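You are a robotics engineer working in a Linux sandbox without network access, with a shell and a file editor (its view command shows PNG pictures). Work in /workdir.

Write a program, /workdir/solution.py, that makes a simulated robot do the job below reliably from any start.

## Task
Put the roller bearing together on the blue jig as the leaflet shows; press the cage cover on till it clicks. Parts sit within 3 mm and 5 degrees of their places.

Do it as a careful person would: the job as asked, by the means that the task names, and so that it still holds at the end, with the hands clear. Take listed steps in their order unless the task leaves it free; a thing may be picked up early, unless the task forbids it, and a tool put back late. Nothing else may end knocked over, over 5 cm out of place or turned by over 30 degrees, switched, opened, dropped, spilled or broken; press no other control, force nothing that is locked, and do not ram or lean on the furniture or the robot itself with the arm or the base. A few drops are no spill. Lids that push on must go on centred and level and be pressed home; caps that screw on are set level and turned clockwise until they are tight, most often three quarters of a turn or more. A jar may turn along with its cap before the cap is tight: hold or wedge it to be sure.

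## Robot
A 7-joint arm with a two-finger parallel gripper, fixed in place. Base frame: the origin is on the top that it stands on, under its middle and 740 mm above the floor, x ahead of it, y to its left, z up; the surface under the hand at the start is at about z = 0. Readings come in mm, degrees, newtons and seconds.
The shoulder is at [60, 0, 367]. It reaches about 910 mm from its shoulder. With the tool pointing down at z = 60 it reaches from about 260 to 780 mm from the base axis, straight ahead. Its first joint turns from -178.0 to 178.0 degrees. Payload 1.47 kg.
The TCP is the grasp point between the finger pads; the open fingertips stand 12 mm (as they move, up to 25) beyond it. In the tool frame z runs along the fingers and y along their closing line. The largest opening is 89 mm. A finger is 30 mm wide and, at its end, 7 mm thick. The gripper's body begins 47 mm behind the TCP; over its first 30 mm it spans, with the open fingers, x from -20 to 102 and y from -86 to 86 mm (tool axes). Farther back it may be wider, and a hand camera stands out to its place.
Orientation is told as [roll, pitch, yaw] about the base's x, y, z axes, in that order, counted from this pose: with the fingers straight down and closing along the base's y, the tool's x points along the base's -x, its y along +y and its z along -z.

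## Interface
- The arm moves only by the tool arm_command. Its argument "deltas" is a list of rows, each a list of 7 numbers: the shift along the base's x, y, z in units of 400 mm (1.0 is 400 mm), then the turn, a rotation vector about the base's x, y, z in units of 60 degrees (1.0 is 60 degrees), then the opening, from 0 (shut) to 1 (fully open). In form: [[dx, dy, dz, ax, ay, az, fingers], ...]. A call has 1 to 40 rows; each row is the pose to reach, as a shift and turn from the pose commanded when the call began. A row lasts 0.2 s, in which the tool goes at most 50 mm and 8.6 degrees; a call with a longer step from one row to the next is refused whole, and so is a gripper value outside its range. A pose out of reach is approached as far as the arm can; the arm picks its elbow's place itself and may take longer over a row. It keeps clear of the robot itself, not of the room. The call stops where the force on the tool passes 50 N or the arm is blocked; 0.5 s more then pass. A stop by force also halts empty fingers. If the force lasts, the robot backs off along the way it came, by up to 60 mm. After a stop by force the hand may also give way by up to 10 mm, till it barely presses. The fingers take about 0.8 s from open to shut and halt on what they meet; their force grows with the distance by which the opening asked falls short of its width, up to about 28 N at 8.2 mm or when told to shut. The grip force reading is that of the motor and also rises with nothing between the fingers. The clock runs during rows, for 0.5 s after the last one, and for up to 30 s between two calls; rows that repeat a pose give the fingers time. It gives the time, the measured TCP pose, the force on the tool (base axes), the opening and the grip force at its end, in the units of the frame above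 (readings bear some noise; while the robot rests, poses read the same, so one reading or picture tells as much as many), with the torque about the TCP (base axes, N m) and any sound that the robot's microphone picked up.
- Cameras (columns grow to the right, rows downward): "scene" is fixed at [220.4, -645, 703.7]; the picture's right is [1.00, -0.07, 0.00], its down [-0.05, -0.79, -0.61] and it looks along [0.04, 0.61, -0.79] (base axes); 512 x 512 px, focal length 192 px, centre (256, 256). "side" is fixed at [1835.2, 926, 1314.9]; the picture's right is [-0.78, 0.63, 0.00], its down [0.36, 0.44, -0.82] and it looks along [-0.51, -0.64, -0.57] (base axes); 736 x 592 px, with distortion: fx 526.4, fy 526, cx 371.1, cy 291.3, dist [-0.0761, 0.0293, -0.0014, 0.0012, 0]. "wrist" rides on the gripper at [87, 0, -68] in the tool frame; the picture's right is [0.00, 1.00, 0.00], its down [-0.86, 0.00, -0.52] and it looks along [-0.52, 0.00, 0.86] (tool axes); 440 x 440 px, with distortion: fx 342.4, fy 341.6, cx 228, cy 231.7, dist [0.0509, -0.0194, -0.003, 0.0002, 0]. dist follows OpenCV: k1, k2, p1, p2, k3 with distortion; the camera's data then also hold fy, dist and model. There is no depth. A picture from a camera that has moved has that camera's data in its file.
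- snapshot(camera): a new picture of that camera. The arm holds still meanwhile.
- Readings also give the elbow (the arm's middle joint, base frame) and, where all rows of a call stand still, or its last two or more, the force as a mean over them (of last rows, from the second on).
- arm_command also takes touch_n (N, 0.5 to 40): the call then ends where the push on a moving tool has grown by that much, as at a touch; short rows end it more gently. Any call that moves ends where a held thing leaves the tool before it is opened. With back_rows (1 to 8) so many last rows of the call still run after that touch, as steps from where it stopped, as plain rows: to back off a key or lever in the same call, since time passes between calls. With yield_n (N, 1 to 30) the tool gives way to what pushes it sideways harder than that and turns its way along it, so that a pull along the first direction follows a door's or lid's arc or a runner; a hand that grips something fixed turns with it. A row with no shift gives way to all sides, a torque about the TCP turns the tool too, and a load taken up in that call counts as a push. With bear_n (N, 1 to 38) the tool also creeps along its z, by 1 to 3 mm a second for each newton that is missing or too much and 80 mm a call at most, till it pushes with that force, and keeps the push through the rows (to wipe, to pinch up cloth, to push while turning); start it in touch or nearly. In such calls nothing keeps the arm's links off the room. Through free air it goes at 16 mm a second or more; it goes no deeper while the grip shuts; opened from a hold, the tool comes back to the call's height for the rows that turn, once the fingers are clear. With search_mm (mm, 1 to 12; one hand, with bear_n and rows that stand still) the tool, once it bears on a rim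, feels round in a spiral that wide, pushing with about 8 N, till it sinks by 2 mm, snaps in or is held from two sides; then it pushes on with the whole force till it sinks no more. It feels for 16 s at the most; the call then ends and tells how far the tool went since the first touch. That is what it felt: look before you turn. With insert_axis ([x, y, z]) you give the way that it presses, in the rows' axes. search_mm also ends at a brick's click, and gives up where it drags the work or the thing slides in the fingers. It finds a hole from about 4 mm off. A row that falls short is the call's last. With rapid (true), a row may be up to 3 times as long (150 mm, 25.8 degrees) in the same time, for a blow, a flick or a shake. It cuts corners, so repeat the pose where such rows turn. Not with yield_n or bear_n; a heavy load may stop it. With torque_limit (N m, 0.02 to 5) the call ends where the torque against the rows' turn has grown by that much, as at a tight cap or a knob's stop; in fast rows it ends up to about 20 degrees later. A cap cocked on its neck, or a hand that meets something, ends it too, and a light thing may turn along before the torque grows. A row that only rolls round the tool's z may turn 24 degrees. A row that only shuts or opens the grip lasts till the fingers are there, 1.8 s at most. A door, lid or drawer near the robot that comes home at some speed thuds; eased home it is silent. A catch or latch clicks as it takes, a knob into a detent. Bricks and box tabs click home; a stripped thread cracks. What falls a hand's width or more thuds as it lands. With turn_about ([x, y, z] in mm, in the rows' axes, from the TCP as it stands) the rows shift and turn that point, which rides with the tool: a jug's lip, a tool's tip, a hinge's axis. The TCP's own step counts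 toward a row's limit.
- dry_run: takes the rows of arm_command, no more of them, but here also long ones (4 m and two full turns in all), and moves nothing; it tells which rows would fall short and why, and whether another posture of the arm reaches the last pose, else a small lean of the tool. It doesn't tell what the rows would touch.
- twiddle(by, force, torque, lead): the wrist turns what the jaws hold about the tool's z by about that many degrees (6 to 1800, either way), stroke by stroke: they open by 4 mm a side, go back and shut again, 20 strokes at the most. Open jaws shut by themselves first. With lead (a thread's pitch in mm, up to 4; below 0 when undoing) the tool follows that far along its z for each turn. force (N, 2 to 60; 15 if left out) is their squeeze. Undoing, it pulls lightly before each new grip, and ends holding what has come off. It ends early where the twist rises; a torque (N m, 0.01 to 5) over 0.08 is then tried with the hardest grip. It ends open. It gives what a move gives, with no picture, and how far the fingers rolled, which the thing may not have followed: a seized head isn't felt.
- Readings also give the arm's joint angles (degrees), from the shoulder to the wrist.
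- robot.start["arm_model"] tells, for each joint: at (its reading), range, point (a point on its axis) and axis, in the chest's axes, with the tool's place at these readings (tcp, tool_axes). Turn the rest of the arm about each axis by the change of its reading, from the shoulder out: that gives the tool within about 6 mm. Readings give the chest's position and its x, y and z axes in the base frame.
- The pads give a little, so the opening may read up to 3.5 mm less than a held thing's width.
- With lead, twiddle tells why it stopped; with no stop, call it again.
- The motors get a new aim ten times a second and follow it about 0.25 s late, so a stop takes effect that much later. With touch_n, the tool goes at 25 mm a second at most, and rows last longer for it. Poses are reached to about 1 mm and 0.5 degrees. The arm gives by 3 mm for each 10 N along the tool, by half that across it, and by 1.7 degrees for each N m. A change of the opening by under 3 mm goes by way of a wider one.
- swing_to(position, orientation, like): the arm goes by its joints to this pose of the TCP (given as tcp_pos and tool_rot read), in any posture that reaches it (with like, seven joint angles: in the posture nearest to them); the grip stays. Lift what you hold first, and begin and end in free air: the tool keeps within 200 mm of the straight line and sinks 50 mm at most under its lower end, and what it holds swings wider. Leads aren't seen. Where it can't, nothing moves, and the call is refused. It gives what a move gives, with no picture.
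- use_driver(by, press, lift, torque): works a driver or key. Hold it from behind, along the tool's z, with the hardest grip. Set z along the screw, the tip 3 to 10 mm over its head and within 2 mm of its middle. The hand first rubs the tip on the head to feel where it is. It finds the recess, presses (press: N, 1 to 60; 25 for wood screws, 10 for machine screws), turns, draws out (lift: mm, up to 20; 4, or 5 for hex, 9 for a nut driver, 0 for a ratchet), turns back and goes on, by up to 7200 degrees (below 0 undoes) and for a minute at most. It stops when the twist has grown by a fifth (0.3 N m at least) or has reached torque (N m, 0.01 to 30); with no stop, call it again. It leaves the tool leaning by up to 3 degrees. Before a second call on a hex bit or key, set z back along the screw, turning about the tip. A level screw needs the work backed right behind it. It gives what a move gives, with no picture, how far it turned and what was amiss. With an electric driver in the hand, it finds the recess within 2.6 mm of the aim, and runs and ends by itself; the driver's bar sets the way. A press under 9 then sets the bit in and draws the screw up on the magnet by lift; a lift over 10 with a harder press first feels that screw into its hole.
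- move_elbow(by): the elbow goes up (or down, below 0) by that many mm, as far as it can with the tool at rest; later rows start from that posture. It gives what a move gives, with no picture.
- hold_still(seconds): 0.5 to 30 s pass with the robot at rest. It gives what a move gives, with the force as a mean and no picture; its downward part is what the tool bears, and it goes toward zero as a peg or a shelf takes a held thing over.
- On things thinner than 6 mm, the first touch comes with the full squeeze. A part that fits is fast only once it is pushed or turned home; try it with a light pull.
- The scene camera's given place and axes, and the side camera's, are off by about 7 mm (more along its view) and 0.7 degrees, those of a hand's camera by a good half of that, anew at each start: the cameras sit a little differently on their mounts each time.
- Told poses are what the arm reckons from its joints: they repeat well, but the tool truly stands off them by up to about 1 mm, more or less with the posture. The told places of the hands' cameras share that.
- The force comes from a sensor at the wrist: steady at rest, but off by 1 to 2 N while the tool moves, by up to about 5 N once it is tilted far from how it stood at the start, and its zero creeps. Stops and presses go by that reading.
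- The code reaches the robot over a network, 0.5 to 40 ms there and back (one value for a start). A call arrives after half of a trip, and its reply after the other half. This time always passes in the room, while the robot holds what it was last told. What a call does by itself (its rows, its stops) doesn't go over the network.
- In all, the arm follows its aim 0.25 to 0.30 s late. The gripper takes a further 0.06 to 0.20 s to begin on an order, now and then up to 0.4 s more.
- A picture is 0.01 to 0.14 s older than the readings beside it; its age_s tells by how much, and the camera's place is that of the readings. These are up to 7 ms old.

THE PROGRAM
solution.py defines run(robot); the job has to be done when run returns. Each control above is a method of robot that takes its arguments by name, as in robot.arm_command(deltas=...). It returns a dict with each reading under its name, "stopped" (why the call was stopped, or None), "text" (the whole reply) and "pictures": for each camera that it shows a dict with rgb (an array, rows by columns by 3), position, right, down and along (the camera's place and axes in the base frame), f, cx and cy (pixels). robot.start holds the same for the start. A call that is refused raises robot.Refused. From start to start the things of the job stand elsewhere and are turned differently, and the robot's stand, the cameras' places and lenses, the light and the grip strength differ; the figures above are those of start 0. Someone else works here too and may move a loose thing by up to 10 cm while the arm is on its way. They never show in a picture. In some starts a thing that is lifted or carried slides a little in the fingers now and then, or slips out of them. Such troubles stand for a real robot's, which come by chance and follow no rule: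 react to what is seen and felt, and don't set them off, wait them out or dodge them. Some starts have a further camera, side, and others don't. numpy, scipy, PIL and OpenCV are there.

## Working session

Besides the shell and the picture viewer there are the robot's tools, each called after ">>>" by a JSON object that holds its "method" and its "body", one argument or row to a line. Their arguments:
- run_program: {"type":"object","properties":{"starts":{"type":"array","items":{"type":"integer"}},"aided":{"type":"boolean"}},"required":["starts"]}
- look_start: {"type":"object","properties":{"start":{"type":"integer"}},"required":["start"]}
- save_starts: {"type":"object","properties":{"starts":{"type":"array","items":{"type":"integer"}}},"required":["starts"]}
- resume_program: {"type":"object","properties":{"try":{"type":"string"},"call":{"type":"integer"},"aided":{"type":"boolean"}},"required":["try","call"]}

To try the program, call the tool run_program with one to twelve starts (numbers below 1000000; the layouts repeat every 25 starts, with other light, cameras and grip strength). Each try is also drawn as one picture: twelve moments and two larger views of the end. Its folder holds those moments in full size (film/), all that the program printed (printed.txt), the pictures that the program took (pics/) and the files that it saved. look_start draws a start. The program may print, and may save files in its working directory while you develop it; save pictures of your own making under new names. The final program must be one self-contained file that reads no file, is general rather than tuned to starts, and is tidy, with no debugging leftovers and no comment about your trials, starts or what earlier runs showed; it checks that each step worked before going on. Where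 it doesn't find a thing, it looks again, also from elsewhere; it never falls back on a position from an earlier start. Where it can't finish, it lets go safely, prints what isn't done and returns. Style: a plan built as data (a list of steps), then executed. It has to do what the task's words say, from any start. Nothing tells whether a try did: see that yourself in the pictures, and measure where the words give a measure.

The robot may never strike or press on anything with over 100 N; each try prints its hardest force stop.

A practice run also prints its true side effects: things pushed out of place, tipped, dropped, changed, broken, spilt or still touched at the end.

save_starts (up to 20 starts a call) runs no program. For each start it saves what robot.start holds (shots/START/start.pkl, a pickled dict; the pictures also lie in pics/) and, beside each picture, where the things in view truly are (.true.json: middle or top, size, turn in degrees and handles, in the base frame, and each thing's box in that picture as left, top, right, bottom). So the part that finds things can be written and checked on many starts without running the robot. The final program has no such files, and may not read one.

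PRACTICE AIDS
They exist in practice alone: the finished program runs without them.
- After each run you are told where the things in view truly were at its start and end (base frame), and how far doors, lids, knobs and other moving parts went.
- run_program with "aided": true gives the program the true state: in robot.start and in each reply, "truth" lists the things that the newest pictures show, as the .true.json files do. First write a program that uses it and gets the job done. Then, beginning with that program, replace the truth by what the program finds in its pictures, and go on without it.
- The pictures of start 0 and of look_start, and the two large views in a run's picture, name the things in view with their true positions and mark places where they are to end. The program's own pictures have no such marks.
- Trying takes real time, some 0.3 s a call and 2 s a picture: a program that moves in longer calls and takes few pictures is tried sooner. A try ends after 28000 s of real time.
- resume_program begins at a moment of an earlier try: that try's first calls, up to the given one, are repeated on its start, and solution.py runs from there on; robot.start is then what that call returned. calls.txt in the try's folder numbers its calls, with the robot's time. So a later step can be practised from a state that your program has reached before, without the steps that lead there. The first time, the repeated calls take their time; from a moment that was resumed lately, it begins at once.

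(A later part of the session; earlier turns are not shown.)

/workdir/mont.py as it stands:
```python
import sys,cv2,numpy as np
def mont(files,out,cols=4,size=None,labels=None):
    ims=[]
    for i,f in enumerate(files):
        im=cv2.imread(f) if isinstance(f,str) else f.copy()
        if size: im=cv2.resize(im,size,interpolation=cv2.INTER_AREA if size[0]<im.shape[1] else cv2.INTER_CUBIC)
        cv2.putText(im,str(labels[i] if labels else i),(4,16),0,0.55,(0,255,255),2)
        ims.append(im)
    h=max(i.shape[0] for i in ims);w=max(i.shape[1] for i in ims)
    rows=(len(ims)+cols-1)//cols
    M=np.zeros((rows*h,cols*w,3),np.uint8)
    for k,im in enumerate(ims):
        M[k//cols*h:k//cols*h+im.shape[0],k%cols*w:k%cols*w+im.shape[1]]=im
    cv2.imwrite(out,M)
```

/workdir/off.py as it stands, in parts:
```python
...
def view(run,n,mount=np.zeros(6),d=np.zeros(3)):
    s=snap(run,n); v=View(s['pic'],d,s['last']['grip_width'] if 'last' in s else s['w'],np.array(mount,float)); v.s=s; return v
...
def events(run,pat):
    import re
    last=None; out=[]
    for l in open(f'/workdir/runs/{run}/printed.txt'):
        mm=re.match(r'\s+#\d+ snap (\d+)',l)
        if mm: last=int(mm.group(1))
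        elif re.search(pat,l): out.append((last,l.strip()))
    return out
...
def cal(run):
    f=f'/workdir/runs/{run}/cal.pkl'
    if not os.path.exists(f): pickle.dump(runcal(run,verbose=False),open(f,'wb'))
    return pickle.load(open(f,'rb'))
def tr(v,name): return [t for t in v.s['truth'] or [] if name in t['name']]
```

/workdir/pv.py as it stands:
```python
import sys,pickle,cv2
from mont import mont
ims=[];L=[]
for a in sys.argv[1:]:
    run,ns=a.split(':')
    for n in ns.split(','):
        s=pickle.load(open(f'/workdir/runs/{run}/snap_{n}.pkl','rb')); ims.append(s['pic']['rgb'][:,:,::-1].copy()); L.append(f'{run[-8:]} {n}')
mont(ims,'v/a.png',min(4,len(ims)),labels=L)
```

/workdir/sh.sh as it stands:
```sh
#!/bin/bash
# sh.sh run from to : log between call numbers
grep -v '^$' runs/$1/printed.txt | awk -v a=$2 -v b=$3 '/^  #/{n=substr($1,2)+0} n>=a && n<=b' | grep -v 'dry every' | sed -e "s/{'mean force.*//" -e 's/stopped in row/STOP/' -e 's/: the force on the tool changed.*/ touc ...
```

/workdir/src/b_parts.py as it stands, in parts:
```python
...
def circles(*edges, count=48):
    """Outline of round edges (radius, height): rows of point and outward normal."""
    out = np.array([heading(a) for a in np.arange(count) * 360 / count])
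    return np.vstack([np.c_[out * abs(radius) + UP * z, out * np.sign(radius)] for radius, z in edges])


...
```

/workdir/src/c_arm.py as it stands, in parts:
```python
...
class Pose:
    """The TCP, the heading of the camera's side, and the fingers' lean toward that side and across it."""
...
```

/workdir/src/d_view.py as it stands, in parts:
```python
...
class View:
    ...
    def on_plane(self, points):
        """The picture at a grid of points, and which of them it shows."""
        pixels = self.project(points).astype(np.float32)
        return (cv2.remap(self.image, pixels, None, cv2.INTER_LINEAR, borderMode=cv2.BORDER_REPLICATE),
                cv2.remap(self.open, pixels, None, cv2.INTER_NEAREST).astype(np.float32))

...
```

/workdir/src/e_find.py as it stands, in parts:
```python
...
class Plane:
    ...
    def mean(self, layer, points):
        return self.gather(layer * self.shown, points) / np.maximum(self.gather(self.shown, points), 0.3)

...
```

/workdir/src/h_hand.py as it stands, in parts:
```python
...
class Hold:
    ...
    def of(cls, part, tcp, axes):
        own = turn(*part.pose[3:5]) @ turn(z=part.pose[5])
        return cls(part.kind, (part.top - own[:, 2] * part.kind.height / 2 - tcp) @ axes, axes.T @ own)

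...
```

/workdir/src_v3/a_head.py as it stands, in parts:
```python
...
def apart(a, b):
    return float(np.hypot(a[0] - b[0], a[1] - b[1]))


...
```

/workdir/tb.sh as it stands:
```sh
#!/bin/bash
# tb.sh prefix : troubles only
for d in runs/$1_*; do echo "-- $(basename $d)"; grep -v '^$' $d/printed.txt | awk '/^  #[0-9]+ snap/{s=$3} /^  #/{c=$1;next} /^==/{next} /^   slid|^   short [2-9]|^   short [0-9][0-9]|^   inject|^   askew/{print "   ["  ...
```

>>> {"method": "run_program", "body": {
  "starts": [300,303,305,307,311,314],
  "aided": true
}}

```text
start 300: the program ran to its end; ended at 1107 s after 986 calls; force stops 0; side effects: none; picture: runs/023_start300/film.png
truly, at the start (base frame, mm): flat steel ring middle [342.0, 58.0, 21.0], turned -166.0 degrees; pronged cage middle [683.0, 149.0, 11.0], turned 43.0 degrees; ribbed inner ring middle [472.0, -74.0, 11.0], turned -85.0 degrees; large outer ring middle [429.0, -281.0, 14.0], turned -41.0 degrees; bearing roller middle [443.0, 249.0, 9.0], turned 141.0 degrees; bearing roller middle [617.0, 483.0, 9.0], turned 20.0 degrees; bearing roller middle [399.0, 187.0, 9.0], turned 133.0 degrees; bearing roller middle [615.0, 38.0, 9.0], turned -5.0 degrees; bearing roller middle [827.0, 205.0, 9.0], turned 84.0 degrees; bearing roller middle [771.0, 275.0, 9.0], turned -79.0 degrees; bearing roller middle [579.0, 61.0, 9.0], turned 32.0 degrees; bearing roller middle [596.0, 303.0, 13.0], turned 133.0 degrees; cage cover middle [230.0, 30.0, 20.0], turned -166.0 degrees; leaflet middle [729.0, -124.0, 133.0], turned -136.0 degrees; ring rest middle [279.0, 42.0, 9.0], turned -166.0 degrees
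truly, at the end (base frame, mm): flat steel ring middle [502.0, 134.0, 25.0], turned 179.0 degrees; pronged cage middle [501.0, 133.0, 33.0], turned 44.0 degrees; ribbed inner ring middle [502.0, 135.0, 38.0], turned -95.0 degrees; large outer ring middle [429.0, -281.0, 14.0], turned -41.0 degrees; bearing roller middle [529.0, 160.0, 36.0], turned 58.0 degrees; bearing roller middle [475.0, 160.0, 36.0], turned -106.0 degrees; bearing roller middle [539.0, 133.0, 36.0], turned 175.0 degrees; bearing roller middle [501.0, 171.0, 36.0], turned -50.0 degrees; bearing roller middle [474.0, 107.0, 36.0], turned 34.0 degrees; bearing roller middle [527.0, 107.0, 36.0], turned -65.0 degrees; bearing roller middle [501.0, 96.0, 36.0], turned 59.0 degrees; bearing roller middle [464.0, 134.0, 36.0], turned 137.0 degrees; cage cover middle [461.0, 173.0, 30.0], turned -154.0 degrees; ring rest middle [279.0, 42.0, 9.0], turned -166.0 degrees; shallow tray middle [649.0, 305.0, 6.0], turned -135.0 degrees; leaflet middle [729.0, -124.0, 133.0], turned -136.0 degrees

start 303: the program ran to its end; ended at 604 s after 520 calls; force stops 0; side effects: none; picture: runs/023_start303/film.png
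truly, at the start (base frame, mm): flat steel ring middle [563.0, 77.0, 21.0], turned 18.0 degrees; pronged cage middle [225.0, 355.0, 11.0], turned -122.0 degrees; ribbed inner ring middle [502.0, 358.0, 11.0], turned -130.0 degrees; large outer ring middle [699.0, 402.0, 14.0], turned 96.0 degrees; bearing roller middle [318.0, 326.0, 9.0], turned -168.0 degrees; bearing roller middle [21.0, 366.0, 9.0], turned 112.0 degrees; bearing roller middle [212.0, 220.0, 13.0], turned -131.0 degrees; bearing roller middle [386.0, 361.0, 9.0], turned 77.0 degrees; cage cover middle [672.0, 113.0, 20.0], turned 18.0 degrees; leaflet middle [385.0, 544.0, 133.0], turned -1.0 degrees; shallow tray middle [163.0, 211.0, 6.0], turned -5.0 degrees
truly, at the end (base frame, mm): flat steel ring middle [401.0, 210.0, 25.0], turned 42.0 degrees; pronged cage middle [401.0, 210.0, 33.0], turned -46.0 degrees; ribbed inner ring middle [400.0, 210.0, 38.0], turned -79.0 degrees; large outer ring middle [402.0, 209.0, 36.0], turned 155.0 degrees; bearing roller middle [427.0, 183.0, 36.0], turned 175.0 degrees; bearing roller middle [427.0, 236.0, 36.0], turned 143.0 degrees; bearing roller middle [401.0, 247.0, 36.0], turned -129.0 degrees; bearing roller middle [438.0, 209.0, 36.0], turned 77.0 degrees; cage cover middle [401.0, 210.0, 47.0], turned 26.0 degrees; shallow tray middle [163.0, 211.0, 6.0], turned -5.0 degrees; ring rest middle [624.0, 98.0, 9.0], turned 18.0 degrees; leaflet middle [385.0, 544.0, 133.0], turned -1.0 degrees

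start 305: the program ran to its end; ended at 703 s after 607 calls; force stops 0; side effects: none; picture: runs/023_start305/film.png
truly, at the start (base frame, mm): flat steel ring middle [641.0, 300.0, 21.0], turned 11.0 degrees; pronged cage middle [293.0, 234.0, 11.0], turned 113.0 degrees; ribbed inner ring middle [522.0, 379.0, 11.0], turned -113.0 degrees; large outer ring middle [590.0, 549.0, 14.0], turned 77.0 degrees; bearing roller middle [552.0, 128.0, 9.0], turned -77.0 degrees; bearing roller middle [429.0, 83.0, 13.0], turned -140.0 degrees; bearing roller middle [406.0, 379.0, 9.0], turned -92.0 degrees; bearing roller middle [388.0, 264.0, 9.0], turned 143.0 degrees; bearing roller middle [608.0, 159.0, 9.0], turned -59.0 degrees; cage cover middle [753.0, 323.0, 20.0], turned 11.0 degrees; shallow tray middle [354.0, 39.0, 6.0], turned 42.0 degrees; ring rest middle [704.0, 313.0, 9.0], turned 11.0 degrees; leaflet middle [255.0, 452.0, 133.0], turned 45.0 degrees
truly, at the end (base frame, mm): flat steel ring middle [489.0, 220.0, 25.0], turned 45.0 degrees; pronged cage middle [489.0, 220.0, 33.0], turned 134.0 degrees; ribbed inner ring middle [488.0, 219.0, 38.0], turned -113.0 degrees; large outer ring middle [488.0, 219.0, 36.0], turned 142.0 degrees; bearing roller middle [463.0, 246.0, 36.0], turned 10.0 degrees; bearing roller middle [488.0, 182.0, 36.0], turned 41.0 degrees; bearing roller middle [461.0, 194.0, 36.0], turned -142.0 degrees; bearing roller middle [451.0, 220.0, 36.0], turned -80.0 degrees; cage cover middle [489.0, 220.0, 47.0], turned 50.0 degrees; shallow tray middle [355.0, 39.0, 6.0], turned 42.0 degrees; leaflet middle [255.0, 452.0, 133.0], turned 45.0 degrees; ring rest middle [704.0, 313.0, 9.0], turned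 11.0 degrees

start 307: the program ran to its end; ended at 723 s after 632 calls; force stops 0; side effects: none; picture: runs/023_start307/film.png
truly, at the start (base frame, mm): flat steel ring middle [682.0, -287.0, 21.0], turned 22.0 degrees; pronged cage middle [377.0, -52.0, 11.0], turned -162.0 degrees; ribbed inner ring middle [601.0, -64.0, 11.0], turned 105.0 degrees; large outer ring middle [805.0, -49.0, 14.0], turned 44.0 degrees; bearing roller middle [251.0, -173.0, 13.0], turned 73.0 degrees; bearing roller middle [261.0, -24.0, 9.0], turned -61.0 degrees; bearing roller middle [376.0, -457.0, 9.0], turned -166.0 degrees; bearing roller middle [181.0, -172.0, 13.0], turned 78.0 degrees; bearing roller middle [505.0, -343.0, 9.0], turned -3.0 degrees; bearing roller middle [322.0, -314.0, 9.0], turned -159.0 degrees; bearing roller middle [485.0, -78.0, 9.0], turned 168.0 degrees; bearing roller middle [472.0, -396.0, 9.0], turned 142.0 degrees; cage cover middle [789.0, -243.0, 20.0], turned 22.0 degrees; leaflet middle [485.0, 129.0, 133.0], turned -3.0 degrees
truly, at the end (base frame, mm): flat steel ring middle [500.0, -190.0, 25.0], turned 9.0 degrees; pronged cage middle [501.0, -191.0, 33.0], turned -179.0 degrees; ribbed inner ring middle [500.0, -190.0, 38.0], turned 61.0 degrees; large outer ring middle [500.0, -190.0, 36.0], turned 98.0 degrees; bearing roller middle [527.0, -164.0, 36.0], turned 59.0 degrees; bearing roller middle [500.0, -153.0, 36.0], turned -46.0 degrees; bearing roller middle [501.0, -228.0, 36.0], turned -103.0 degrees; bearing roller middle [537.0, -191.0, 36.0], turned 34.0 degrees; bearing roller middle [464.0, -192.0, 36.0], turned -62.0 degrees; bearing roller middle [473.0, -165.0, 36.0], turned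 -78.0 degrees; bearing roller middle [527.0, -217.0, 36.0], turned -146.0 degrees; bearing roller middle [475.0, -217.0, 36.0], turned 148.0 degrees; cage cover middle [501.0, -191.0, 47.0], turned 97.0 degrees; shallow tray middle [262.0, -196.0, 6.0], turned 4.0 degrees; leaflet middle [485.0, 129.0, 133.0], turned -3.0 degrees; ring rest middle [743.0, -262.0, 9.0], turned 22.0 degrees

start 311: the program ran to its end; ended at 737 s after 643 calls; force stops 0; side effects: none; picture: runs/023_start311/film.png
truly, at the start (base frame, mm): flat steel ring middle [717.0, 230.0, 21.0], turned 43.0 degrees; pronged cage middle [322.0, 153.0, 11.0], turned -51.0 degrees; ribbed inner ring middle [445.0, 269.0, 11.0], turned -166.0 degrees; large outer ring middle [652.0, 413.0, 14.0], turned 114.0 degrees; bearing roller middle [432.0, -244.0, 9.0], turned 108.0 degrees; bearing roller middle [640.0, 64.0, 9.0], turned -101.0 degrees; bearing roller middle [520.0, -180.0, 9.0], turned 173.0 degrees; bearing roller middle [693.0, 49.0, 9.0], turned 132.0 degrees; cage cover middle [801.0, 308.0, 20.0], turned 43.0 degrees; shallow tray middle [432.0, -33.0, 6.0], turned 47.0 degrees
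truly, at the end (base frame, mm): flat steel ring middle [559.0, 149.0, 25.0], turned -1.0 degrees; pronged cage middle [560.0, 148.0, 33.0], turned -90.0 degrees; ribbed inner ring middle [559.0, 149.0, 38.0], turned 165.0 degrees; large outer ring middle [560.0, 149.0, 36.0], turned 84.0 degrees; bearing roller middle [522.0, 148.0, 36.0], turned -81.0 degrees; cage cover middle [560.0, 148.0, 47.0], turned -79.0 degrees; shallow tray middle [434.0, -34.0, 5.0], turned 48.0 degrees; leaflet middle [360.0, 426.0, 133.0], turned 46.0 degrees; ring rest middle [751.0, 287.0, 9.0], turned 47.0 degrees

start 314: the program ran to its end; ended at 666 s after 709 calls; force stops 0; side effects: none; picture: runs/023_start314/film.png
truly, at the start (base frame, mm): flat steel ring middle [444.0, -325.0, 21.0], turned -21.0 degrees; pronged cage middle [414.0, 62.0, 11.0], turned -34.0 degrees; ribbed inner ring middle [623.0, -174.0, 11.0], turned 50.0 degrees; large outer ring middle [724.0, -273.0, 14.0], turned 143.0 degrees; bearing roller middle [338.0, -27.0, 13.0], turned 108.0 degrees; bearing roller middle [508.0, -32.0, 9.0], turned 171.0 degrees; bearing roller middle [392.0, 214.0, 9.0], turned 100.0 degrees; bearing roller middle [603.0, -33.0, 9.0], turned 68.0 degrees; bearing roller middle [351.0, 173.0, 9.0], turned 171.0 degrees; bearing roller middle [234.0, -1.0, 13.0], turned 67.0 degrees; bearing roller middle [563.0, 10.0, 9.0], turned -75.0 degrees; cage cover middle [551.0, -365.0, 20.0], turned -21.0 degrees; ring rest middle [505.0, -347.0, 9.0], turned -21.0 degrees
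truly, at the end (base frame, mm): flat steel ring middle [429.0, -221.0, 14.0], turned -8.0 degrees; pronged cage middle [432.0, -135.0, 33.0], turned -15.0 degrees; ribbed inner ring middle [623.0, -174.0, 11.0], turned 50.0 degrees; large outer ring middle [724.0, -273.0, 14.0], turned 143.0 degrees; bearing roller middle [404.0, 248.0, 9.0], turned 102.0 degrees; bearing roller middle [413.0, -102.0, 36.0], turned 61.0 degrees; cage cover middle [551.0, -365.0, 20.0], turned -21.0 degrees; shallow tray middle [274.0, -1.0, 6.0], turned -53.0 degrees; leaflet middle [673.0, 104.0, 133.0], turned -46.0 degrees
```

```bash
cd /workdir && ./tb.sh 023 170 | grep -v "slipped out"
```

```text
-- 023_start300
   [#114 s37]   inject pronged cage time 152.2 at [182.  15.  56.] w 0.0
   [#121 s38]   inject truth [([181.0, 16.0, 11.0], 0)]
   [#131 s41]   askew pronged cage (array([682.7, 147.7,  19.4,   0. ,   0. ,  42.1]), 0.91)
   [#585 s113]   inject ribbed inner ring time 699.4 at [ -31. -208.   73.] w 0.0
   [#591 s114]   inject truth [([-30.0, -208.0, 11.0], 0)]
   [#601 s117]   askew ribbed inner ring (array([471.9, -75.6,  18.5,  -0. ,  -0. ,   0. ]), 1.0)
   [#630 s123]   askew ribbed inner ring (array([ 4.85e+02, -1.00e-01,  6.84e+01,  9.30e+00,  1.44e+01,  0.00e+00]), 0.65)
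   [#690 s131]   inject cage cover near 22.1 at [ 2. -2. 56.] w 0.0
   [#697 s132]   inject truth [([-41.0, 40.0, 30.0], 41)]
   [#707 s135]   askew cage cover (array([515.6, 136.9,  46.4,  -1.9,  15.1,   0. ]), 0.68)
   [#752 s156] press the cage cover on: no cage cover is to be found
   [#765 s160]   askew cage cover (array([515.7, 136.6,  45.8,  -0.6,  15.5,   0. ]), 0.66)
   [#810 s181] press the cage cover on: no cage cover is to be found
   [#823 s185]   askew cage cover (array([454.8, 177.6,  51.7,  -2.9,  -9.8,   0. ]), 0.68)
   [#868 s206] press the cage cover on: no cage cover is to be found
   [#881 s210]   askew cage cover (array([464.4, 168.6,  29. ,  18.2,  31.4,   0. ]), 0.67)
   [#926 s231] press the cage cover on: no cage cover is to be found
   [#939 s235]   askew cage cover (array([464.7, 168.4,  31. ,  19.6,  30.7,   0. ]), 0.67)
   [#984 s256] press the cage cover on: no cage cover is to be found
   [#984 s256] Not done: press the cage cover on; make sure that the cover has clicked; lower the outer ring over the rollers; make sure that the outer ring is down; take
-- 023_start303
   [#91 s33]   inject flat steel ring near 0.8 at [ 0. -0. 57.] w 0.0
   [#98 s34]   inject truth [([-0.0, 0.0, 25.0], 0)]
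   [#108 s37]   askew pronged cage None
   [#121 s39]   inject pronged cage time 158.1 at [-1.  0. 58.] w 0.0
   [#128 s40]   inject truth [([-10.0, 2.0, 37.0], 5)]
   [#138 s43]   askew pronged cage (array([ 3.890e+02,  2.127e+02,  4.800e+01, -1.600e+00, -5.500e+00,
   [#268 s66]   slid [ 0.02 -0.15  3.8 ] 0.95
   [#385 s83]   inject ribbed inner ring near 0.9 at [ 0.  0. 74.] w 0.0
   [#391 s84]   inject truth [([-0.0, 0.0, 38.0], 0)]
   [#401 s87]   askew cage cover (array([392.5, 199.1,  49.5,  15.7,  -2.1,   0. ]), 0.53)
   [#413 s89]   inject cage cover near 0.7 at [ 0.  1. 50.] w 0.0
   [#420 s90]   inject truth [([-0.0, 0.0, 48.0], 0)]
   [#447 s93]   askew large outer ring (array([398. , 210. ,  45.1,  11.7,  -1.9,   0. ]), 0.66)
   [#460 s95]   inject large outer ring time 536.5 at [132.  45.  75.] w 0.0
   [#466 s96]   inject truth [([150.0, 122.0, 14.0], 0)]
   [#476 s99]   askew large outer ring (array([549.9, 332. ,  25.7,   0. ,   0. ,   0. ]), 1.0)
-- 023_start305
   [#93 s33]   inject flat steel ring near 0.6 at [ 0. -0. 56.] w 0.0
   [#100 s34]   inject truth [([0.0, -1.0, 25.0], 0)]
   [#110 s37]   askew pronged cage None
   [#123 s39]   inject pronged cage near 10.3 at [ 0. -0. 58.] w 0.0
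   [#130 s40]   inject truth [([-3.0, -3.0, 36.0], 4)]
   [#140 s43]   askew pronged cage (array([483.6, 217.5,  44.7,   0.7,  -2.4,  -2.3]), 0.88)
   [#301 s70]   slid [ 0.01 -0.08  1.52] 1.0
   [#326 s74]   slid [ 0.   -0.06  1.52] 1.0
   [#448 s92]   inject ribbed inner ring near 0.9 at [ 1. -1. 73.] w 0.0
   [#454 s93]   inject truth [([0.0, 0.0, 38.0], 0)]
   [#464 s96]   askew cage cover (array([474.1, 215.9,  52.7,   3.2, -16.9,   0. ]), 0.54)
   [#493 s100]   inject cage cover time 574.1 at [ 162. -119.   50.] w 0.0
   [#500 s101]   inject truth [([163.0, -120.0, 2.0], 0)]
   [#510 s104]   askew cage cover (array([650.9, 100.4,   4. ,   0. ,  -0. ,   0. ]), 1.0)
   [#546 s110]   inject large outer ring time 629.9 at [104. 278.  74.] w 0.0
   [#552 s111]   inject truth [([105.0, 307.0, 14.0], 0)]
   [#562 s114]   askew large outer ring (array([592.4, 527.5,  24.7,   0. ,   0. ,   0. ]), 1.0)
-- 023_start307
   [#92 s33]   inject flat steel ring near 8.3 at [-0.  0. 57.] w 0.0
   [#99 s34]   inject truth [([90.0, -19.0, 10.0], 13)]
   [#109 s37]   askew flat steel ring (array([ 5.895e+02, -2.098e+02,  1.150e+01,  3.000e-01,  1.390e+01,
   [#149 s43]   inject pronged cage near 7.9 at [-0. -0. 57.] w 0.0
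   [#156 s44]   inject truth [([0.0, 1.0, 33.0], 0)]
   [#320 s75]   short 6.7
   [#424 s92]   inject cage cover near 28.6 at [ 0. -2. 52.] w 13.2
   [#431 s93]   inject truth [([15.0, 39.0, 38.0], 35)]
   [#441 s96]   askew cage cover (array([ 514.1, -150.9,   40.9,  -34.5,   12. ,    0. ]), 0.97)
   [#494 s106]   askew large outer ring (array([806.4, -46.7,  24.8,   0. ,  -0. ,   0. ]), 1.0)
   [#521 s112]   askew large outer ring (array([809.2, -42.2,  23.9,   0. ,  -0. ,   0. ]), 1.0)
   [#564 s120]   askew large outer ring (array([ 389.1, -362.4,   24.4,   -0. ,    0. ,    0. ]), 1.0)
   [#589 s126]   askew large outer ring (array([ 391.1, -366.6,   24.3,   -0. ,   -0. ,    0. ]), 1.0)
-- 023_start311
   [#93 s33]   inject flat steel ring near 0.8 at [-0.  0. 57.] w 0.0
   [#100 s34]   inject truth [([1.0, 1.0, 25.0], 0)]
   [#110 s37]   askew pronged cage None
   [#128 s42]   askew pronged cage (array([376.8, 120.8,  21.3,   0. ,  -0. ,  -0.9]), 0.9)
   [#235 s61]   short 15.4
   [#242 s62]   short 15.2
   [#248 s63]   short 16.5
   [#293 s71] stand roller 6 in a pocket: the fingers didn't close on the roller
   [#386 s87]   inject ribbed inner ring near 9.8 at [ 3. -0. 74.] w 0.0
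   [#392 s88]   inject truth [([1.0, 1.0, 38.0], 0)]
   [#402 s91]   askew cage cover (array([545.2, 143.2,  56.4,   6.2, -16. ,   0. ]), 0.55)
   [#428 s97]   askew cage cover (array([791.7, 318.6,  21.5,   0. ,   0. ,   0. ]), 0.94)
   [#460 s101]   inject cage cover time 521.8 at [ 2. -0. 51.] w 0.0
   [#467 s102]   inject truth [([50.0, -52.0, 27.0], 35)]
   [#477 s105]   askew cage cover (array([607.6,  95.6,  25.6,  21.5,  21.8,   0. ]), 0.69)
   [#522 s126] press the cage cover on: no cage cover is to be found
   [#535 s130]   askew cage cover (array([608.2,  94.9,  25.8,  23.6,  23.6,   0. ]), 0.88)
   [#552 s133]   short 3.12
   [#556 s134]   slid [-1.38  0.66  3.66] 0.81
   [#582 s135] make sure that the cover has clicked: the cover didn't click
   [#618 s138]   inject large outer ring near 55.7 at [  2. -51.  76.] w 0.0
   [#624 s139]   inject truth [([2.0, 1.0, 36.0], 0)]
-- 023_start314
   [#96 s33]   inject flat steel ring near 10.7 at [-0.  0. 57.] w 0.0
   [#103 s34]   inject truth [([1.0, -36.0, 31.0], 15)]
   [#113 s37]   askew pronged cage (array([ 432.9, -103.6,   54.5,  -14.6,    7.4,   26.2]), 0.47)
   [#125 s39]   inject pronged cage near 11.6 at [-0.  0. 59.] w 0.0
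   [#132 s40]   inject truth [([7.0, 35.0, 37.0], 14)]
   [#142 s43]   askew pronged cage (array([435.7, -95.2,  47.9, -14.7,   1.8,   9.5]), 0.81)
   [#160 s46]   short 4.7
   [#167 s47]   short 4.3
   [#175 s48]   short 4.61
   [#183 s49]   short 4.6
   [#189 s50]   short 4.9
   [#195 s51]   short 4.6
   [#201 s52]   short 4.31
   [#207 s53]   short 3.99
   [#215 s53] set the cage round it: the pronged cage doesn't go in as it is held
   [#237 s57]   slid [-0.74 -0.03  0.5 ] 0.66
   [#239 s57]   short 4.7
   [#246 s58]   short 4.7
   [#253 s59]   short 4.3
   [#261 s60]   short 4.2
   [#267 s61]   short 4.2
   [#273 s62]   short 4.3
   [#279 s63]   short 4.2
   [#285 s64]   short 3.9
   [#293 s64] set the cage round it: the pronged cage doesn't go in as it is held
   [#314 s68]   short 5.1
   [#320 s69]   short 5.0
   [#326 s70]   short 5.0
   [#333 s71]   short 5.0
   [#339 s72]   short 4.7
   [#461 s90] stand roller 4 in a pocket: the fingers didn't close on the roller
   [#481 s94]   slid [-0.01  0.08 -0.25] 0.81
   [#555 s106]   short 5.9
   [#575 s110] stand roller 8 in a pocket: the fingers didn't close on the roller
   [#589 s110] stand roller 8 in a pocket: there is no clear way for the hand
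   [#601 s110] stand roller 8 in a pocket: there is no clear way for the hand
   [#613 s110] stand roller 8 in a pocket: there is no clear way for the hand
   [#625 s110] stand roller 8 in a pocket: there is no clear way for the hand
   [#637 s110] stand roller 8 in a pocket: there is no clear way for the hand
   [#637 s110] Not done: stand roller 8 in a pocket; lower the inner ring between the rollers; press the cage cover on; make sure that the cover has clicked; lower the ou
   [#649 s110] take the hand away: there is no clear way for the hand
   [#661 s110] take the hand away: there is no clear way for the hand
   [#673 s110] take the hand away: there is no clear way for the hand
   [#685 s110] take the hand away: there is no clear way for the hand
   [#697 s110] take the hand away: there is no clear way for the hand
   [#709 s110] take the hand away: there is no clear way for the hand
```

```bash
cd /workdir && ./sh.sh 023_start314 96 112 200; echo; ./sh.sh 023_start314 452 462 200; echo; ./sh.sh 023_start314 560 590 260;  echo; ./sh.sh 023_start311 283 294 200; python pv.py 023_start314:34,89,90,109,110 023_start311:70,71 023_start300:133
```

```text
   inject flat steel ring near 10.7 at [-0.  0. 57.] w 0.0
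  #98 7  t135.0 [430.1 -133.4 79.5] [0.0 0.3 165.3] F[0.1 -0.2 -0.3] w0.0 g20.6 J[-12 18 -7 145 7 17 -10] injected 
lay the flat steel ring over the post: the part slipped out of the fingers
  #99 1  t136.4 [430.1 -133.4 79.4] [0.0 0.3 165.3] F[0.1 -0.1 -0.3] w8.0 g0.0 J[-12 18 -7 145 7 17 -10]  
  #100 3  t137.6 [429.9 -133.3 82.3] [0.0 0.3 165.3] F[0.3 -0.3 -0.5] w8.0 g0.1 J[-12 18 -7 145 7 18 -10]  
  #102 4  t138.9 [391.2 -123.5 156.5] [0.0 -0.3 165.3] F[0.2 0.0 -0.3] w8.0 g0.0 J[-10 -2 -10 152 -1 30 -5]  
  #103 snap 34
   inject truth [([1.0, -36.0, 31.0], 15)]
   seated flat steel ring [-0.2  -0.51  0.  ] 0.94
== set the cage round it
  #104 1  t140.6 [391.1 -123.5 156.5] [0.0 -0.3 165.3] F[0.2 -0.2 -0.2] w88.7 g0.0 J[-10 -2 -10 152 -1 30 -5]  
  #106 6  t142.4 [366.9 -173.9 299.9] [-0.1 29.8 150.4] F[2.2 0.6 -1.2] w88.7 g0.1 J[-24 -42 -8 169 -11 24 8]  
  #107 snap 35
  #109 3  t143.6 [392.4 -119.8 299.7] [0.1 29.8 160.2] F[1.9 0.3 -0.8] w88.7 g0.0 J[-15 -42 -6 169 -9 23 6]  
  #110 snap 36
  #112 3  t144.8 [407.6 -61.3 299.6] [0.0 29.8 169.8] F[2.3 0.3 -1.2] w88.7 g0.1 J[-7 -42 -4 169 -7 23 5]  

  #453 20  t515.3 [392.6 201.2 142.1] [-0.1 -0.1 -52.3] F[0.3 -0.2 -0.1] w30.4 g0.0 J[8 6 22 146 -5 29 -93]  
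  #454 2  t516.3 [393.0 216.4 142.0] [-0.1 0.0 -45.4] F[0.2 -0.4 -0.2] w30.4 g0.0 J[9 8 23 144 -6 29 -97]  
  #455 snap 89
  #456 5  t518.0 [389.3 214.8 64.3] [-0.1 -0.1 -45.5] F[0.0 -0.2 -0.1] w30.0 g0.1 J[15 22 15 143 -20 16 -86]  
  #457 snap 90
   pin roller 0.31 21.1 [0. 0.] 1.0
  #458 4  t519.4 [389.7 216.2 48.9] [-0.1 -0.1 -45.4] F[0.1 -0.2 0.1] w30.0 g0.1 J[17 25 13 142 -23 14 -84]  
  #459 4  t520.8 [389.2 215.9 49.1] [0.0 -0.1 -44.9] F[0.4 -0.4 -0.1] w30.4 g0.1 J[16 25 13 142 -23 14 -85]  
  #460 5 {'touch_n': 4.0} t522.4 [388.4 216.4 38.8] [-0.1 -0.1 -44.9] F[0.0 -0.3 -0.2] w30.0 g0.0 J[18 27 11 142 -24 13 -83]  
  #461 1  t523.8 [389.0 216.2 40.7] [0.0 -0.2 -45.0] F[-0.9 -1.2 5.4] w0.0 g19.9 J[18 27 11 142 -24 13 -84]  
stand roller 4 in a pocket: the fingers didn't close on the roller
  #462 1  t525.2 [389.2 216.0 41.4] [0.0 -0.1 -45.0] F[0.3 -0.7 2.0] w8.0 g0.1 J[18 26 12 142 -24 13 -84]  

  #560 snap 107
   cage [ 0.51 -0.44 -0.26] 0.79
== stand roller 8 in a pocket
  #561 1  t641.0 [390.8 -123.0 156.7] [-0.1 0.1 164.7] F[0.3 -0.5 -0.1] w30.0 g0.1 J[-7 -3 -14 153 -1 30 -4]  
  #564 20  t646.5 [388.6 200.5 143.6] [0.1 0.1 -52.2] F[0.3 -0.4 -0.4] w30.0 g0.0 J[23 5 8 147 -1 28 -96]  
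  #565 2  t647.5 [389.2 216.2 143.3] [0.1 0.1 -45.0] F[0.2 -0.3 0.0] w30.0 g0.0 J[23 6 10 145 -2 29 -100]  
  #566 snap 108
  #569 7  t650.2 [397.7 223.8 143.4] [-0.1 0.0 -0.1] F[0.3 -0.5 0.1] w30.0 g0.0 J[19 8 14 142 -4 30 -143]  
  #570 snap 109
  #571 5  t651.9 [397.0 222.1 66.0] [-0.1 0.0 -0.2] F[0.2 -0.3 0.1] w30.0 g0.1 J[22 22 10 142 -13 17 -137]  
  #572 snap 110
   pin roller 0.38 21.1 [0. 0.] 1.0
  #573 4  t653.4 [397.2 222.7 48.7] [-0.1 0.0 -0.2] F[0.3 -0.4 -0.2] w30.0 g0.1 J[24 25 7 141 -13 14 -137]  
  #574 5 {'touch_n': 4.0} t654.9 [397.1 222.4 38.6] [-0.1 0.0 -0.2] F[0.0 -0.3 -0.3] w30.0 g0.2 J[25 27 6 140 -13 13 -136]  
  #575 1  t656.3 [397.0 222.4 38.4] [-0.1 0.0 -0.2] F[0.2 -0.4 0.2] w0.0 g19.5 J[25 27 6 140 -13 13 -136]  
stand roller 8 in a pocket: the fingers didn't close on the roller
  #576 1  t657.3 [397.1 222.5 38.5] [-0.1 0.0 -0.2] F[0.3 -0.3 0.1] w8.0 g0.1 J[25 27 6 140 -13 13 -136]  
  #577 6  t659.1 [396.8 222.7 82.1] [-0.1 0.0 -0.2] F[0.4 -0.5 0.0] w8.0 g0.1 J[22 19 10 142 -10 19 -138]  
  #578 dry would fall short: row 13, 14, 15, 16, 17, 18, 19, 20 (row 13: joint 7 at its end (1 is at the shoulder); short by 6.0 mm and 122.0 degrees; another posture of t
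  #579 dry would fall short: row 9, 10, 11, 12, 13, 14 (row 9: joint 7 at its end (1 is at the shoulder); short by 10.0 mm and 122.0 degrees; another posture of the arm re
  #580 dry would fall short: row 10, 11, 12, 13, 14, 15 (row 10: joint 7 at its end (1 is at the shoulder); short by 6.0 mm and 108.0 degrees; another posture of the arm r
  #581 dry would fall short: row 10, 11, 12, 13, 14 (row 10: joint 7 at its end (1 is at the shoulder); short by 10.0 mm and 107.0 degrees; another posture of the arm reac
  #582 dry would fall short: row 10, 11, 12, 13, 14, 15 (row 10: joint 7 at its end (1 is at the shoulder); short by 9.0 mm and 122.0 degrees; another posture of the arm r
  #583 dry would fall short: row 11, 12, 13, 14, 15, 16 (row 11: joint 7 at its end (1 is at the shoulder); short by 7.0 mm and 107.0 degrees; another posture of the arm r
  #584 dry would fall short: row 11, 12, 13, 14, 15, 16 (row 11: joint 2, 7 at its end (1 is at the shoulder); short by 10.0 mm and 104.0 degrees; another posture of the a
  #585 dry would fall short: row 11, 12, 13, 14, 15, 16, 17 (row 11: joint 2, 7 at its end (1 is at the shoulder); short by 11.0 mm and 119.0 degrees; another posture of t
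  #586 dry would fall short: row 12, 13, 14, 15, 16, 17, 18 (row 12: joint 2, 7 at its end (1 is at the shoulder); short by 7.0 mm and 100.0 degrees; another posture of th
  #587 dry would fall short: row 12, 13, 14, 15, 16, 17, 18 (row 12: joint 2, 7 at its end (1 is at the shoulder); short by 7.0 mm and 91.0 degrees; another posture of the
  #588 dry would fall short: row 12, 13, 14, 15, 16, 17, 18, 19 (row 12: joint 2, 7 at its end (1 is at the shoulder); short by 9.0 mm and 110.0 degrees; another posture o
  #589 dry would fall short: row 13, 14, 15, 16, 17, 18, 19, 20 (row 13: joint 2, 7 at its end (1 is at the shoulder); short by 6.0 mm and 79.0 degrees; another posture of
stand roller 8 in a pocket: there is no clear way for the hand
  #590 dry would fall short: row 13, 14, 15, 16, 17, 18, 19, 20 (row 13: joint 7 at its end (1 is at the shoulder); short by 6.0 mm and 122.0 degrees; another posture of t

  #283 1  t331.8 [529.9 120.0 157.3] [-0.2 0.0 -135.4] F[-0.2 0.1 0.2] w30.0 g0.0 J[5 18 9 125 -4 38 -27]  
  #286 9  t334.9 [334.9 -33.6 142.0] [-0.2 -0.1 164.8] F[-0.2 0.0 0.3] w30.0 g0.0 J[-6 -13 -2 168 0 26 8]  
  #287 snap 70
  #288 5  t336.5 [338.2 -35.8 64.8] [-0.2 -0.2 164.8] F[-0.2 0.0 0.3] w30.0 g0.0 J[-6 10 -1 166 4 5 4]  
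  #289 snap 71
   pin roller 0.93 21.5 [0. 0.] 1.0
  #290 4  t337.9 [338.8 -35.7 49.6] [-0.2 -0.2 164.8] F[-0.3 0.1 0.2] w30.0 g0.1 J[-7 14 1 165 5 1 4]  
  #291 4  t339.3 [338.6 -35.9 49.6] [-0.2 -0.2 164.8] F[-0.2 0.0 0.2] w30.0 g0.1 J[-7 14 1 165 5 1 4]  
  #292 5 {'touch_n': 4.0} t340.9 [339.0 -36.5 39.4] [0.2 0.0 165.4] F[0.0 0.0 0.2] w30.0 g0.0 J[-6 17 0 164 5 -2 4]  
  #293 1  t342.2 [338.9 -36.6 41.3] [0.3 0.0 165.4] F[-0.3 0.1 1.0] w0.0 g22.5 J[-5 17 -1 164 5 -1 4] STOP 1: the held thing left the tool; the commanded pose is  
stand roller 6 in a pocket: the fingers didn't close on the roller
  #294 1  t343.2 [339.4 -36.5 41.8] [0.3 0.0 165.4] F[0.1 0.3 2.7] w8.2 g0.1 J[-5 17 -1 164 5 -1 4]  
```

View /workdir/v/a.png

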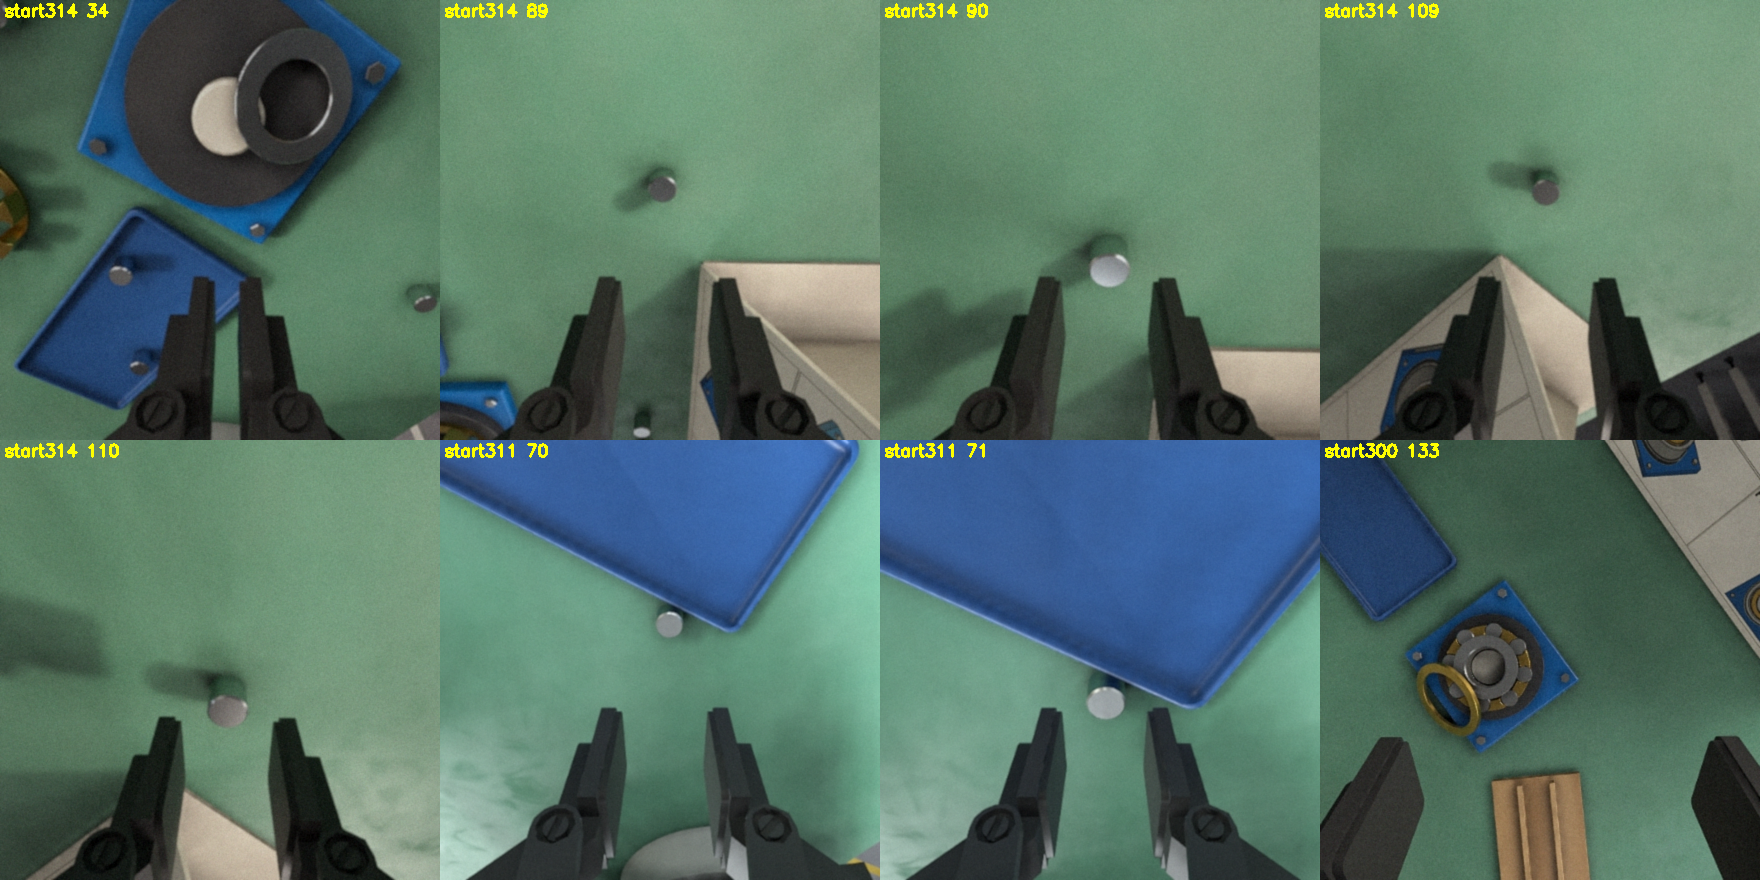

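```bash
cd /workdir && cat > t26.py <<'EOF'
from off import *
import re
rows=[]
for d in sorted(glob.glob('runs/02[23]_*')):
    run=os.path.basename(d)
    if not os.path.exists(d+'/snap_33.pkl'): continue
    off,jig,m,tc=cal(run)
    out=[]
    for n,l in events(run,'   pin roller'):
        far,near=view(run,n-1,m,off),view(run,n,m,off)
        ts=tr(near,'roller') 
        if not ts: continue
        t=min(ts,key=lambda t:apart(t['centre'],near.tcp+near.tool_axes[:,2]*50))
        if apart(t['centre'],near.tcp+near.tool_axes[:,2]*50)>15: continue
        a=l.split(); z=float(a[3])-float(a[2]); table=jig[2]-22
        err=z-table-t['foot_top_z'][1]
        foot=np.r_[t['centre'][:2],table+2]
        res=[]
        for v in (far,near):
            pts=foot+circles((12,0),(14,0))[:,:3]
            im,sh=v.on_plane(pts[None]); c=(im[0,:,1:]-tc)[sh[0]>0]
            res.append(np.mean(c[:,1]>0.3))
        rows.append((run[-3:],n,t['foot_top_z'][0],round(err,1),*np.round(res,2),round(Pose.of(near.tcp,near.tool_axes).lean)))
        out.append(round(err,1))
    print(run,out)
for lv in (0,4):
    R=[r for r in rows if r[2]==lv]; print(lv,len(R))
    for k in (4,5): print(sorted(r[k] for r in R)[:6],sorted(r[k] for r in R)[-6:])
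EOF
python t26.py | sed 's/np.float64(\([^)]*\))/\1/g'; grep -h "   pin [^r]\|   pin ri" runs/023*/printed.txt | awk '{printf "%s | ", $0} NR%3==0{print ""}' | sed 's/   pin //g'
```

```text
022_start226 [0.1, 0.3, -0.5, -0.8, 0.7, 0.1, 1.0, 0.7]
022_start227 [1.7, -0.1, 0.8, 0.8, 1.6, 1.7, 1.2, 1.3, 1.2]
022_start229 [0.4, 1.0, 0.3, 1.4, 0.6, -2.7, 0.3, 0.3]
022_start231 [0.5, 1.8, 0.9, 0.3, 0.1, -0.2, 0.3, -0.4]
022_start233 [0.6, 0.4, -0.3, -0.1, 1.0, 0.5, 0.9, 4.1]
022_start234 [0.6, 1.2, 1.1, -0.2, 1.6, 1.6, 1.9, 0.0, 0.8, 0.6]
022_start235 [0.9, 0.9, 0.4, 1.2, 1.5, 0.9, 1.1, 0.3, 0.6]
022_start237 [0.0, -0.1, -0.1, -1.4, 0.7, 1.0, 0.5, 0.5, 0.3, -1.2, 0.2]
022_start238 []
022_start241 [-1.1, 1.0, 0.4, 0.8, 0.5, 0.2, 1.0, 1.0, 0.0, 1.5]
022_start246 [1.7, 0.7, 0.3, 0.5, 1.7, 1.2, 0.2, 1.2]
023_start300 [-0.5, 0.4, 1.0, 1.0, 2.7, 1.3, -2.9, 0.9, 0.8, 1.4, -0.6, 1.8, 0.9, -0.2]
023_start303 [0.8, 0.6, 0.0, 1.0, 1.4, 1.2, -0.6, 1.2, 1.2]
023_start305 [-0.2, 0.1, 0.7, -0.2, 1.5, -0.4, 0.9, 1.2, 0.1, -0.4]
023_start307 [-0.6, 0.7, 0.9, -0.0, 0.0, 0.1, 1.1, -0.5]
023_start311 [1.5, 1.3, 1.2, 1.5, 1.1, 3.1, 1.5, 0.9, 1.6]
023_start314 [1.1, 0.9, 1.5, 0.6, 3.7, 2.1, 0.5, 0.3, -0.4, 3.6]
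0 131
[0.0, 0.0, 0.0, 0.0, 0.0, 0.0] [0.0, 0.01, 0.01, 0.29, 0.29, 0.33]
[0.0, 0.0, 0.0, 0.0, 0.0, 0.0] [0.0, 0.0, 0.0, 0.35, 0.35, 0.36]
4 18
[0.69, 0.74, 0.74, 0.74, 0.74, 0.75] [0.76, 0.76, 0.77, 0.77, 0.79, 1.0]
[0.69, 0.74, 0.74, 0.75, 0.75, 0.75] [0.76, 0.77, 0.77, 0.78, 0.88, 0.97]
flat steel ring -0.31 23.5 [-0. -0.] 1.0 | pronged cage 0.55 22.5 [-0. -0.] 0.9 | pronged cage 0.58 22.5 [-0. -0.] 0.9 | 
ribbed inner ring -0.43 22.5 [-0.  0.] 0.98 | ribbed inner ring 0.18 22.5 [-0.  0.] 1.0 | ribbed inner ring -0.48 22.5 [-0.  0.] 1.0 | 
cage cover -0.21 23.5 [ 0. -0.] 0.96 | cage cover 0.39 5.5 [-0.  0.] 0.99 | flat steel ring 0.88 23.4 [ 0. -0.] 1.0 | 
pronged cage 0.48 22.4 [ 0. -0.] 0.94 | pronged cage -24.9 22.4 [-1.3 -5.2] 0.89 | ribbed inner ring -0.18 22.4 [-0. -0.] 1.0 | 
cage cover 0.49 23.4 [ 0. -0.] 0.98 | large outer ring -0.4 27.4 [0. 0.] 1.0 | large outer ring -0.03 27.4 [0. 0.] 1.0 | 
flat steel ring 0.86 23.6 [ 0. -0.] 0.99 | pronged cage 1.32 22.6 [0. 0.] 0.95 | pronged cage -24.08 22.6 [ 2.1 -3.8] 0.85 | 
ribbed inner ring -0.2 22.6 [ 0. -0.] 0.99 | cage cover 0.55 23.6 [ 0. -0.] 0.99 | cage cover 0.26 5.6 [ 0. -0.] 0.98 | 
cage cover 0.36 5.6 [ 0. -0.] 0.98 | large outer ring 0.22 27.6 [0. 0.] 0.95 | large outer ring -0.03 27.6 [0. 0.] 0.97 | 
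flat steel ring 0.76 23.6 [-0.  0.] 0.98 | flat steel ring -6.69 5.6 [-0.4 14. ] 1.0 | pronged cage 0.94 22.6 [0. 0.] 0.98 | 
ribbed inner ring 0.34 22.6 [-0.  0.] 1.0 | cage cover 0.91 23.6 [ 0. -0.] 0.98 | cage cover 0.35 5.6 [ 0. -0.] 1.0 | 
cage cover -16.91 23.6 [-33.4  12.6] 0.95 | large outer ring 0.48 27.6 [0. 0.] 0.95 | large outer ring 0.71 27.6 [ 0. -0.] 0.99 | 
large outer ring 2.29 27.6 [ 2.9 -0. ] 0.93 | large outer ring 0.24 27.6 [0. 0.] 0.96 | large outer ring 0.7 27.6 [-0.  0.] 0.95 | 
large outer ring 0.18 27.6 [ 0. -0.] 1.0 | flat steel ring 0.08 23.5 [ 0. -0.] 0.99 | pronged cage 0.42 22.5 [-0. -0.] 0.44 | 
pronged cage 0.66 22.5 [-0.  0.] 0.89 | ribbed inner ring -0.13 22.5 [0. 0.] 1.0 | cage cover -0.03 23.5 [2.3 2. ] 0.94 | 
cage cover -0.44 23.5 [-0.  0.] 0.96 | cage cover -0.06 5.5 [0. 0.] 0.99 | cage cover -6.29 23.5 [25.5 23.9] 0.92 | 
large outer ring -0.83 27.5 [0. 0.] 1.0 | flat steel ring 0.21 23.1 [-0. -0.] 0.98 | pronged cage 1.03 22.1 [-0.  0.] 0.83 | 
pronged cage -24.54 22.1 [-14.    2.1] 0.76 | pronged cage 0.62 22.1 [-0. -0.] 0.71 | pronged cage 1.03 22.1 [0. 0.] 0.79 | 
```

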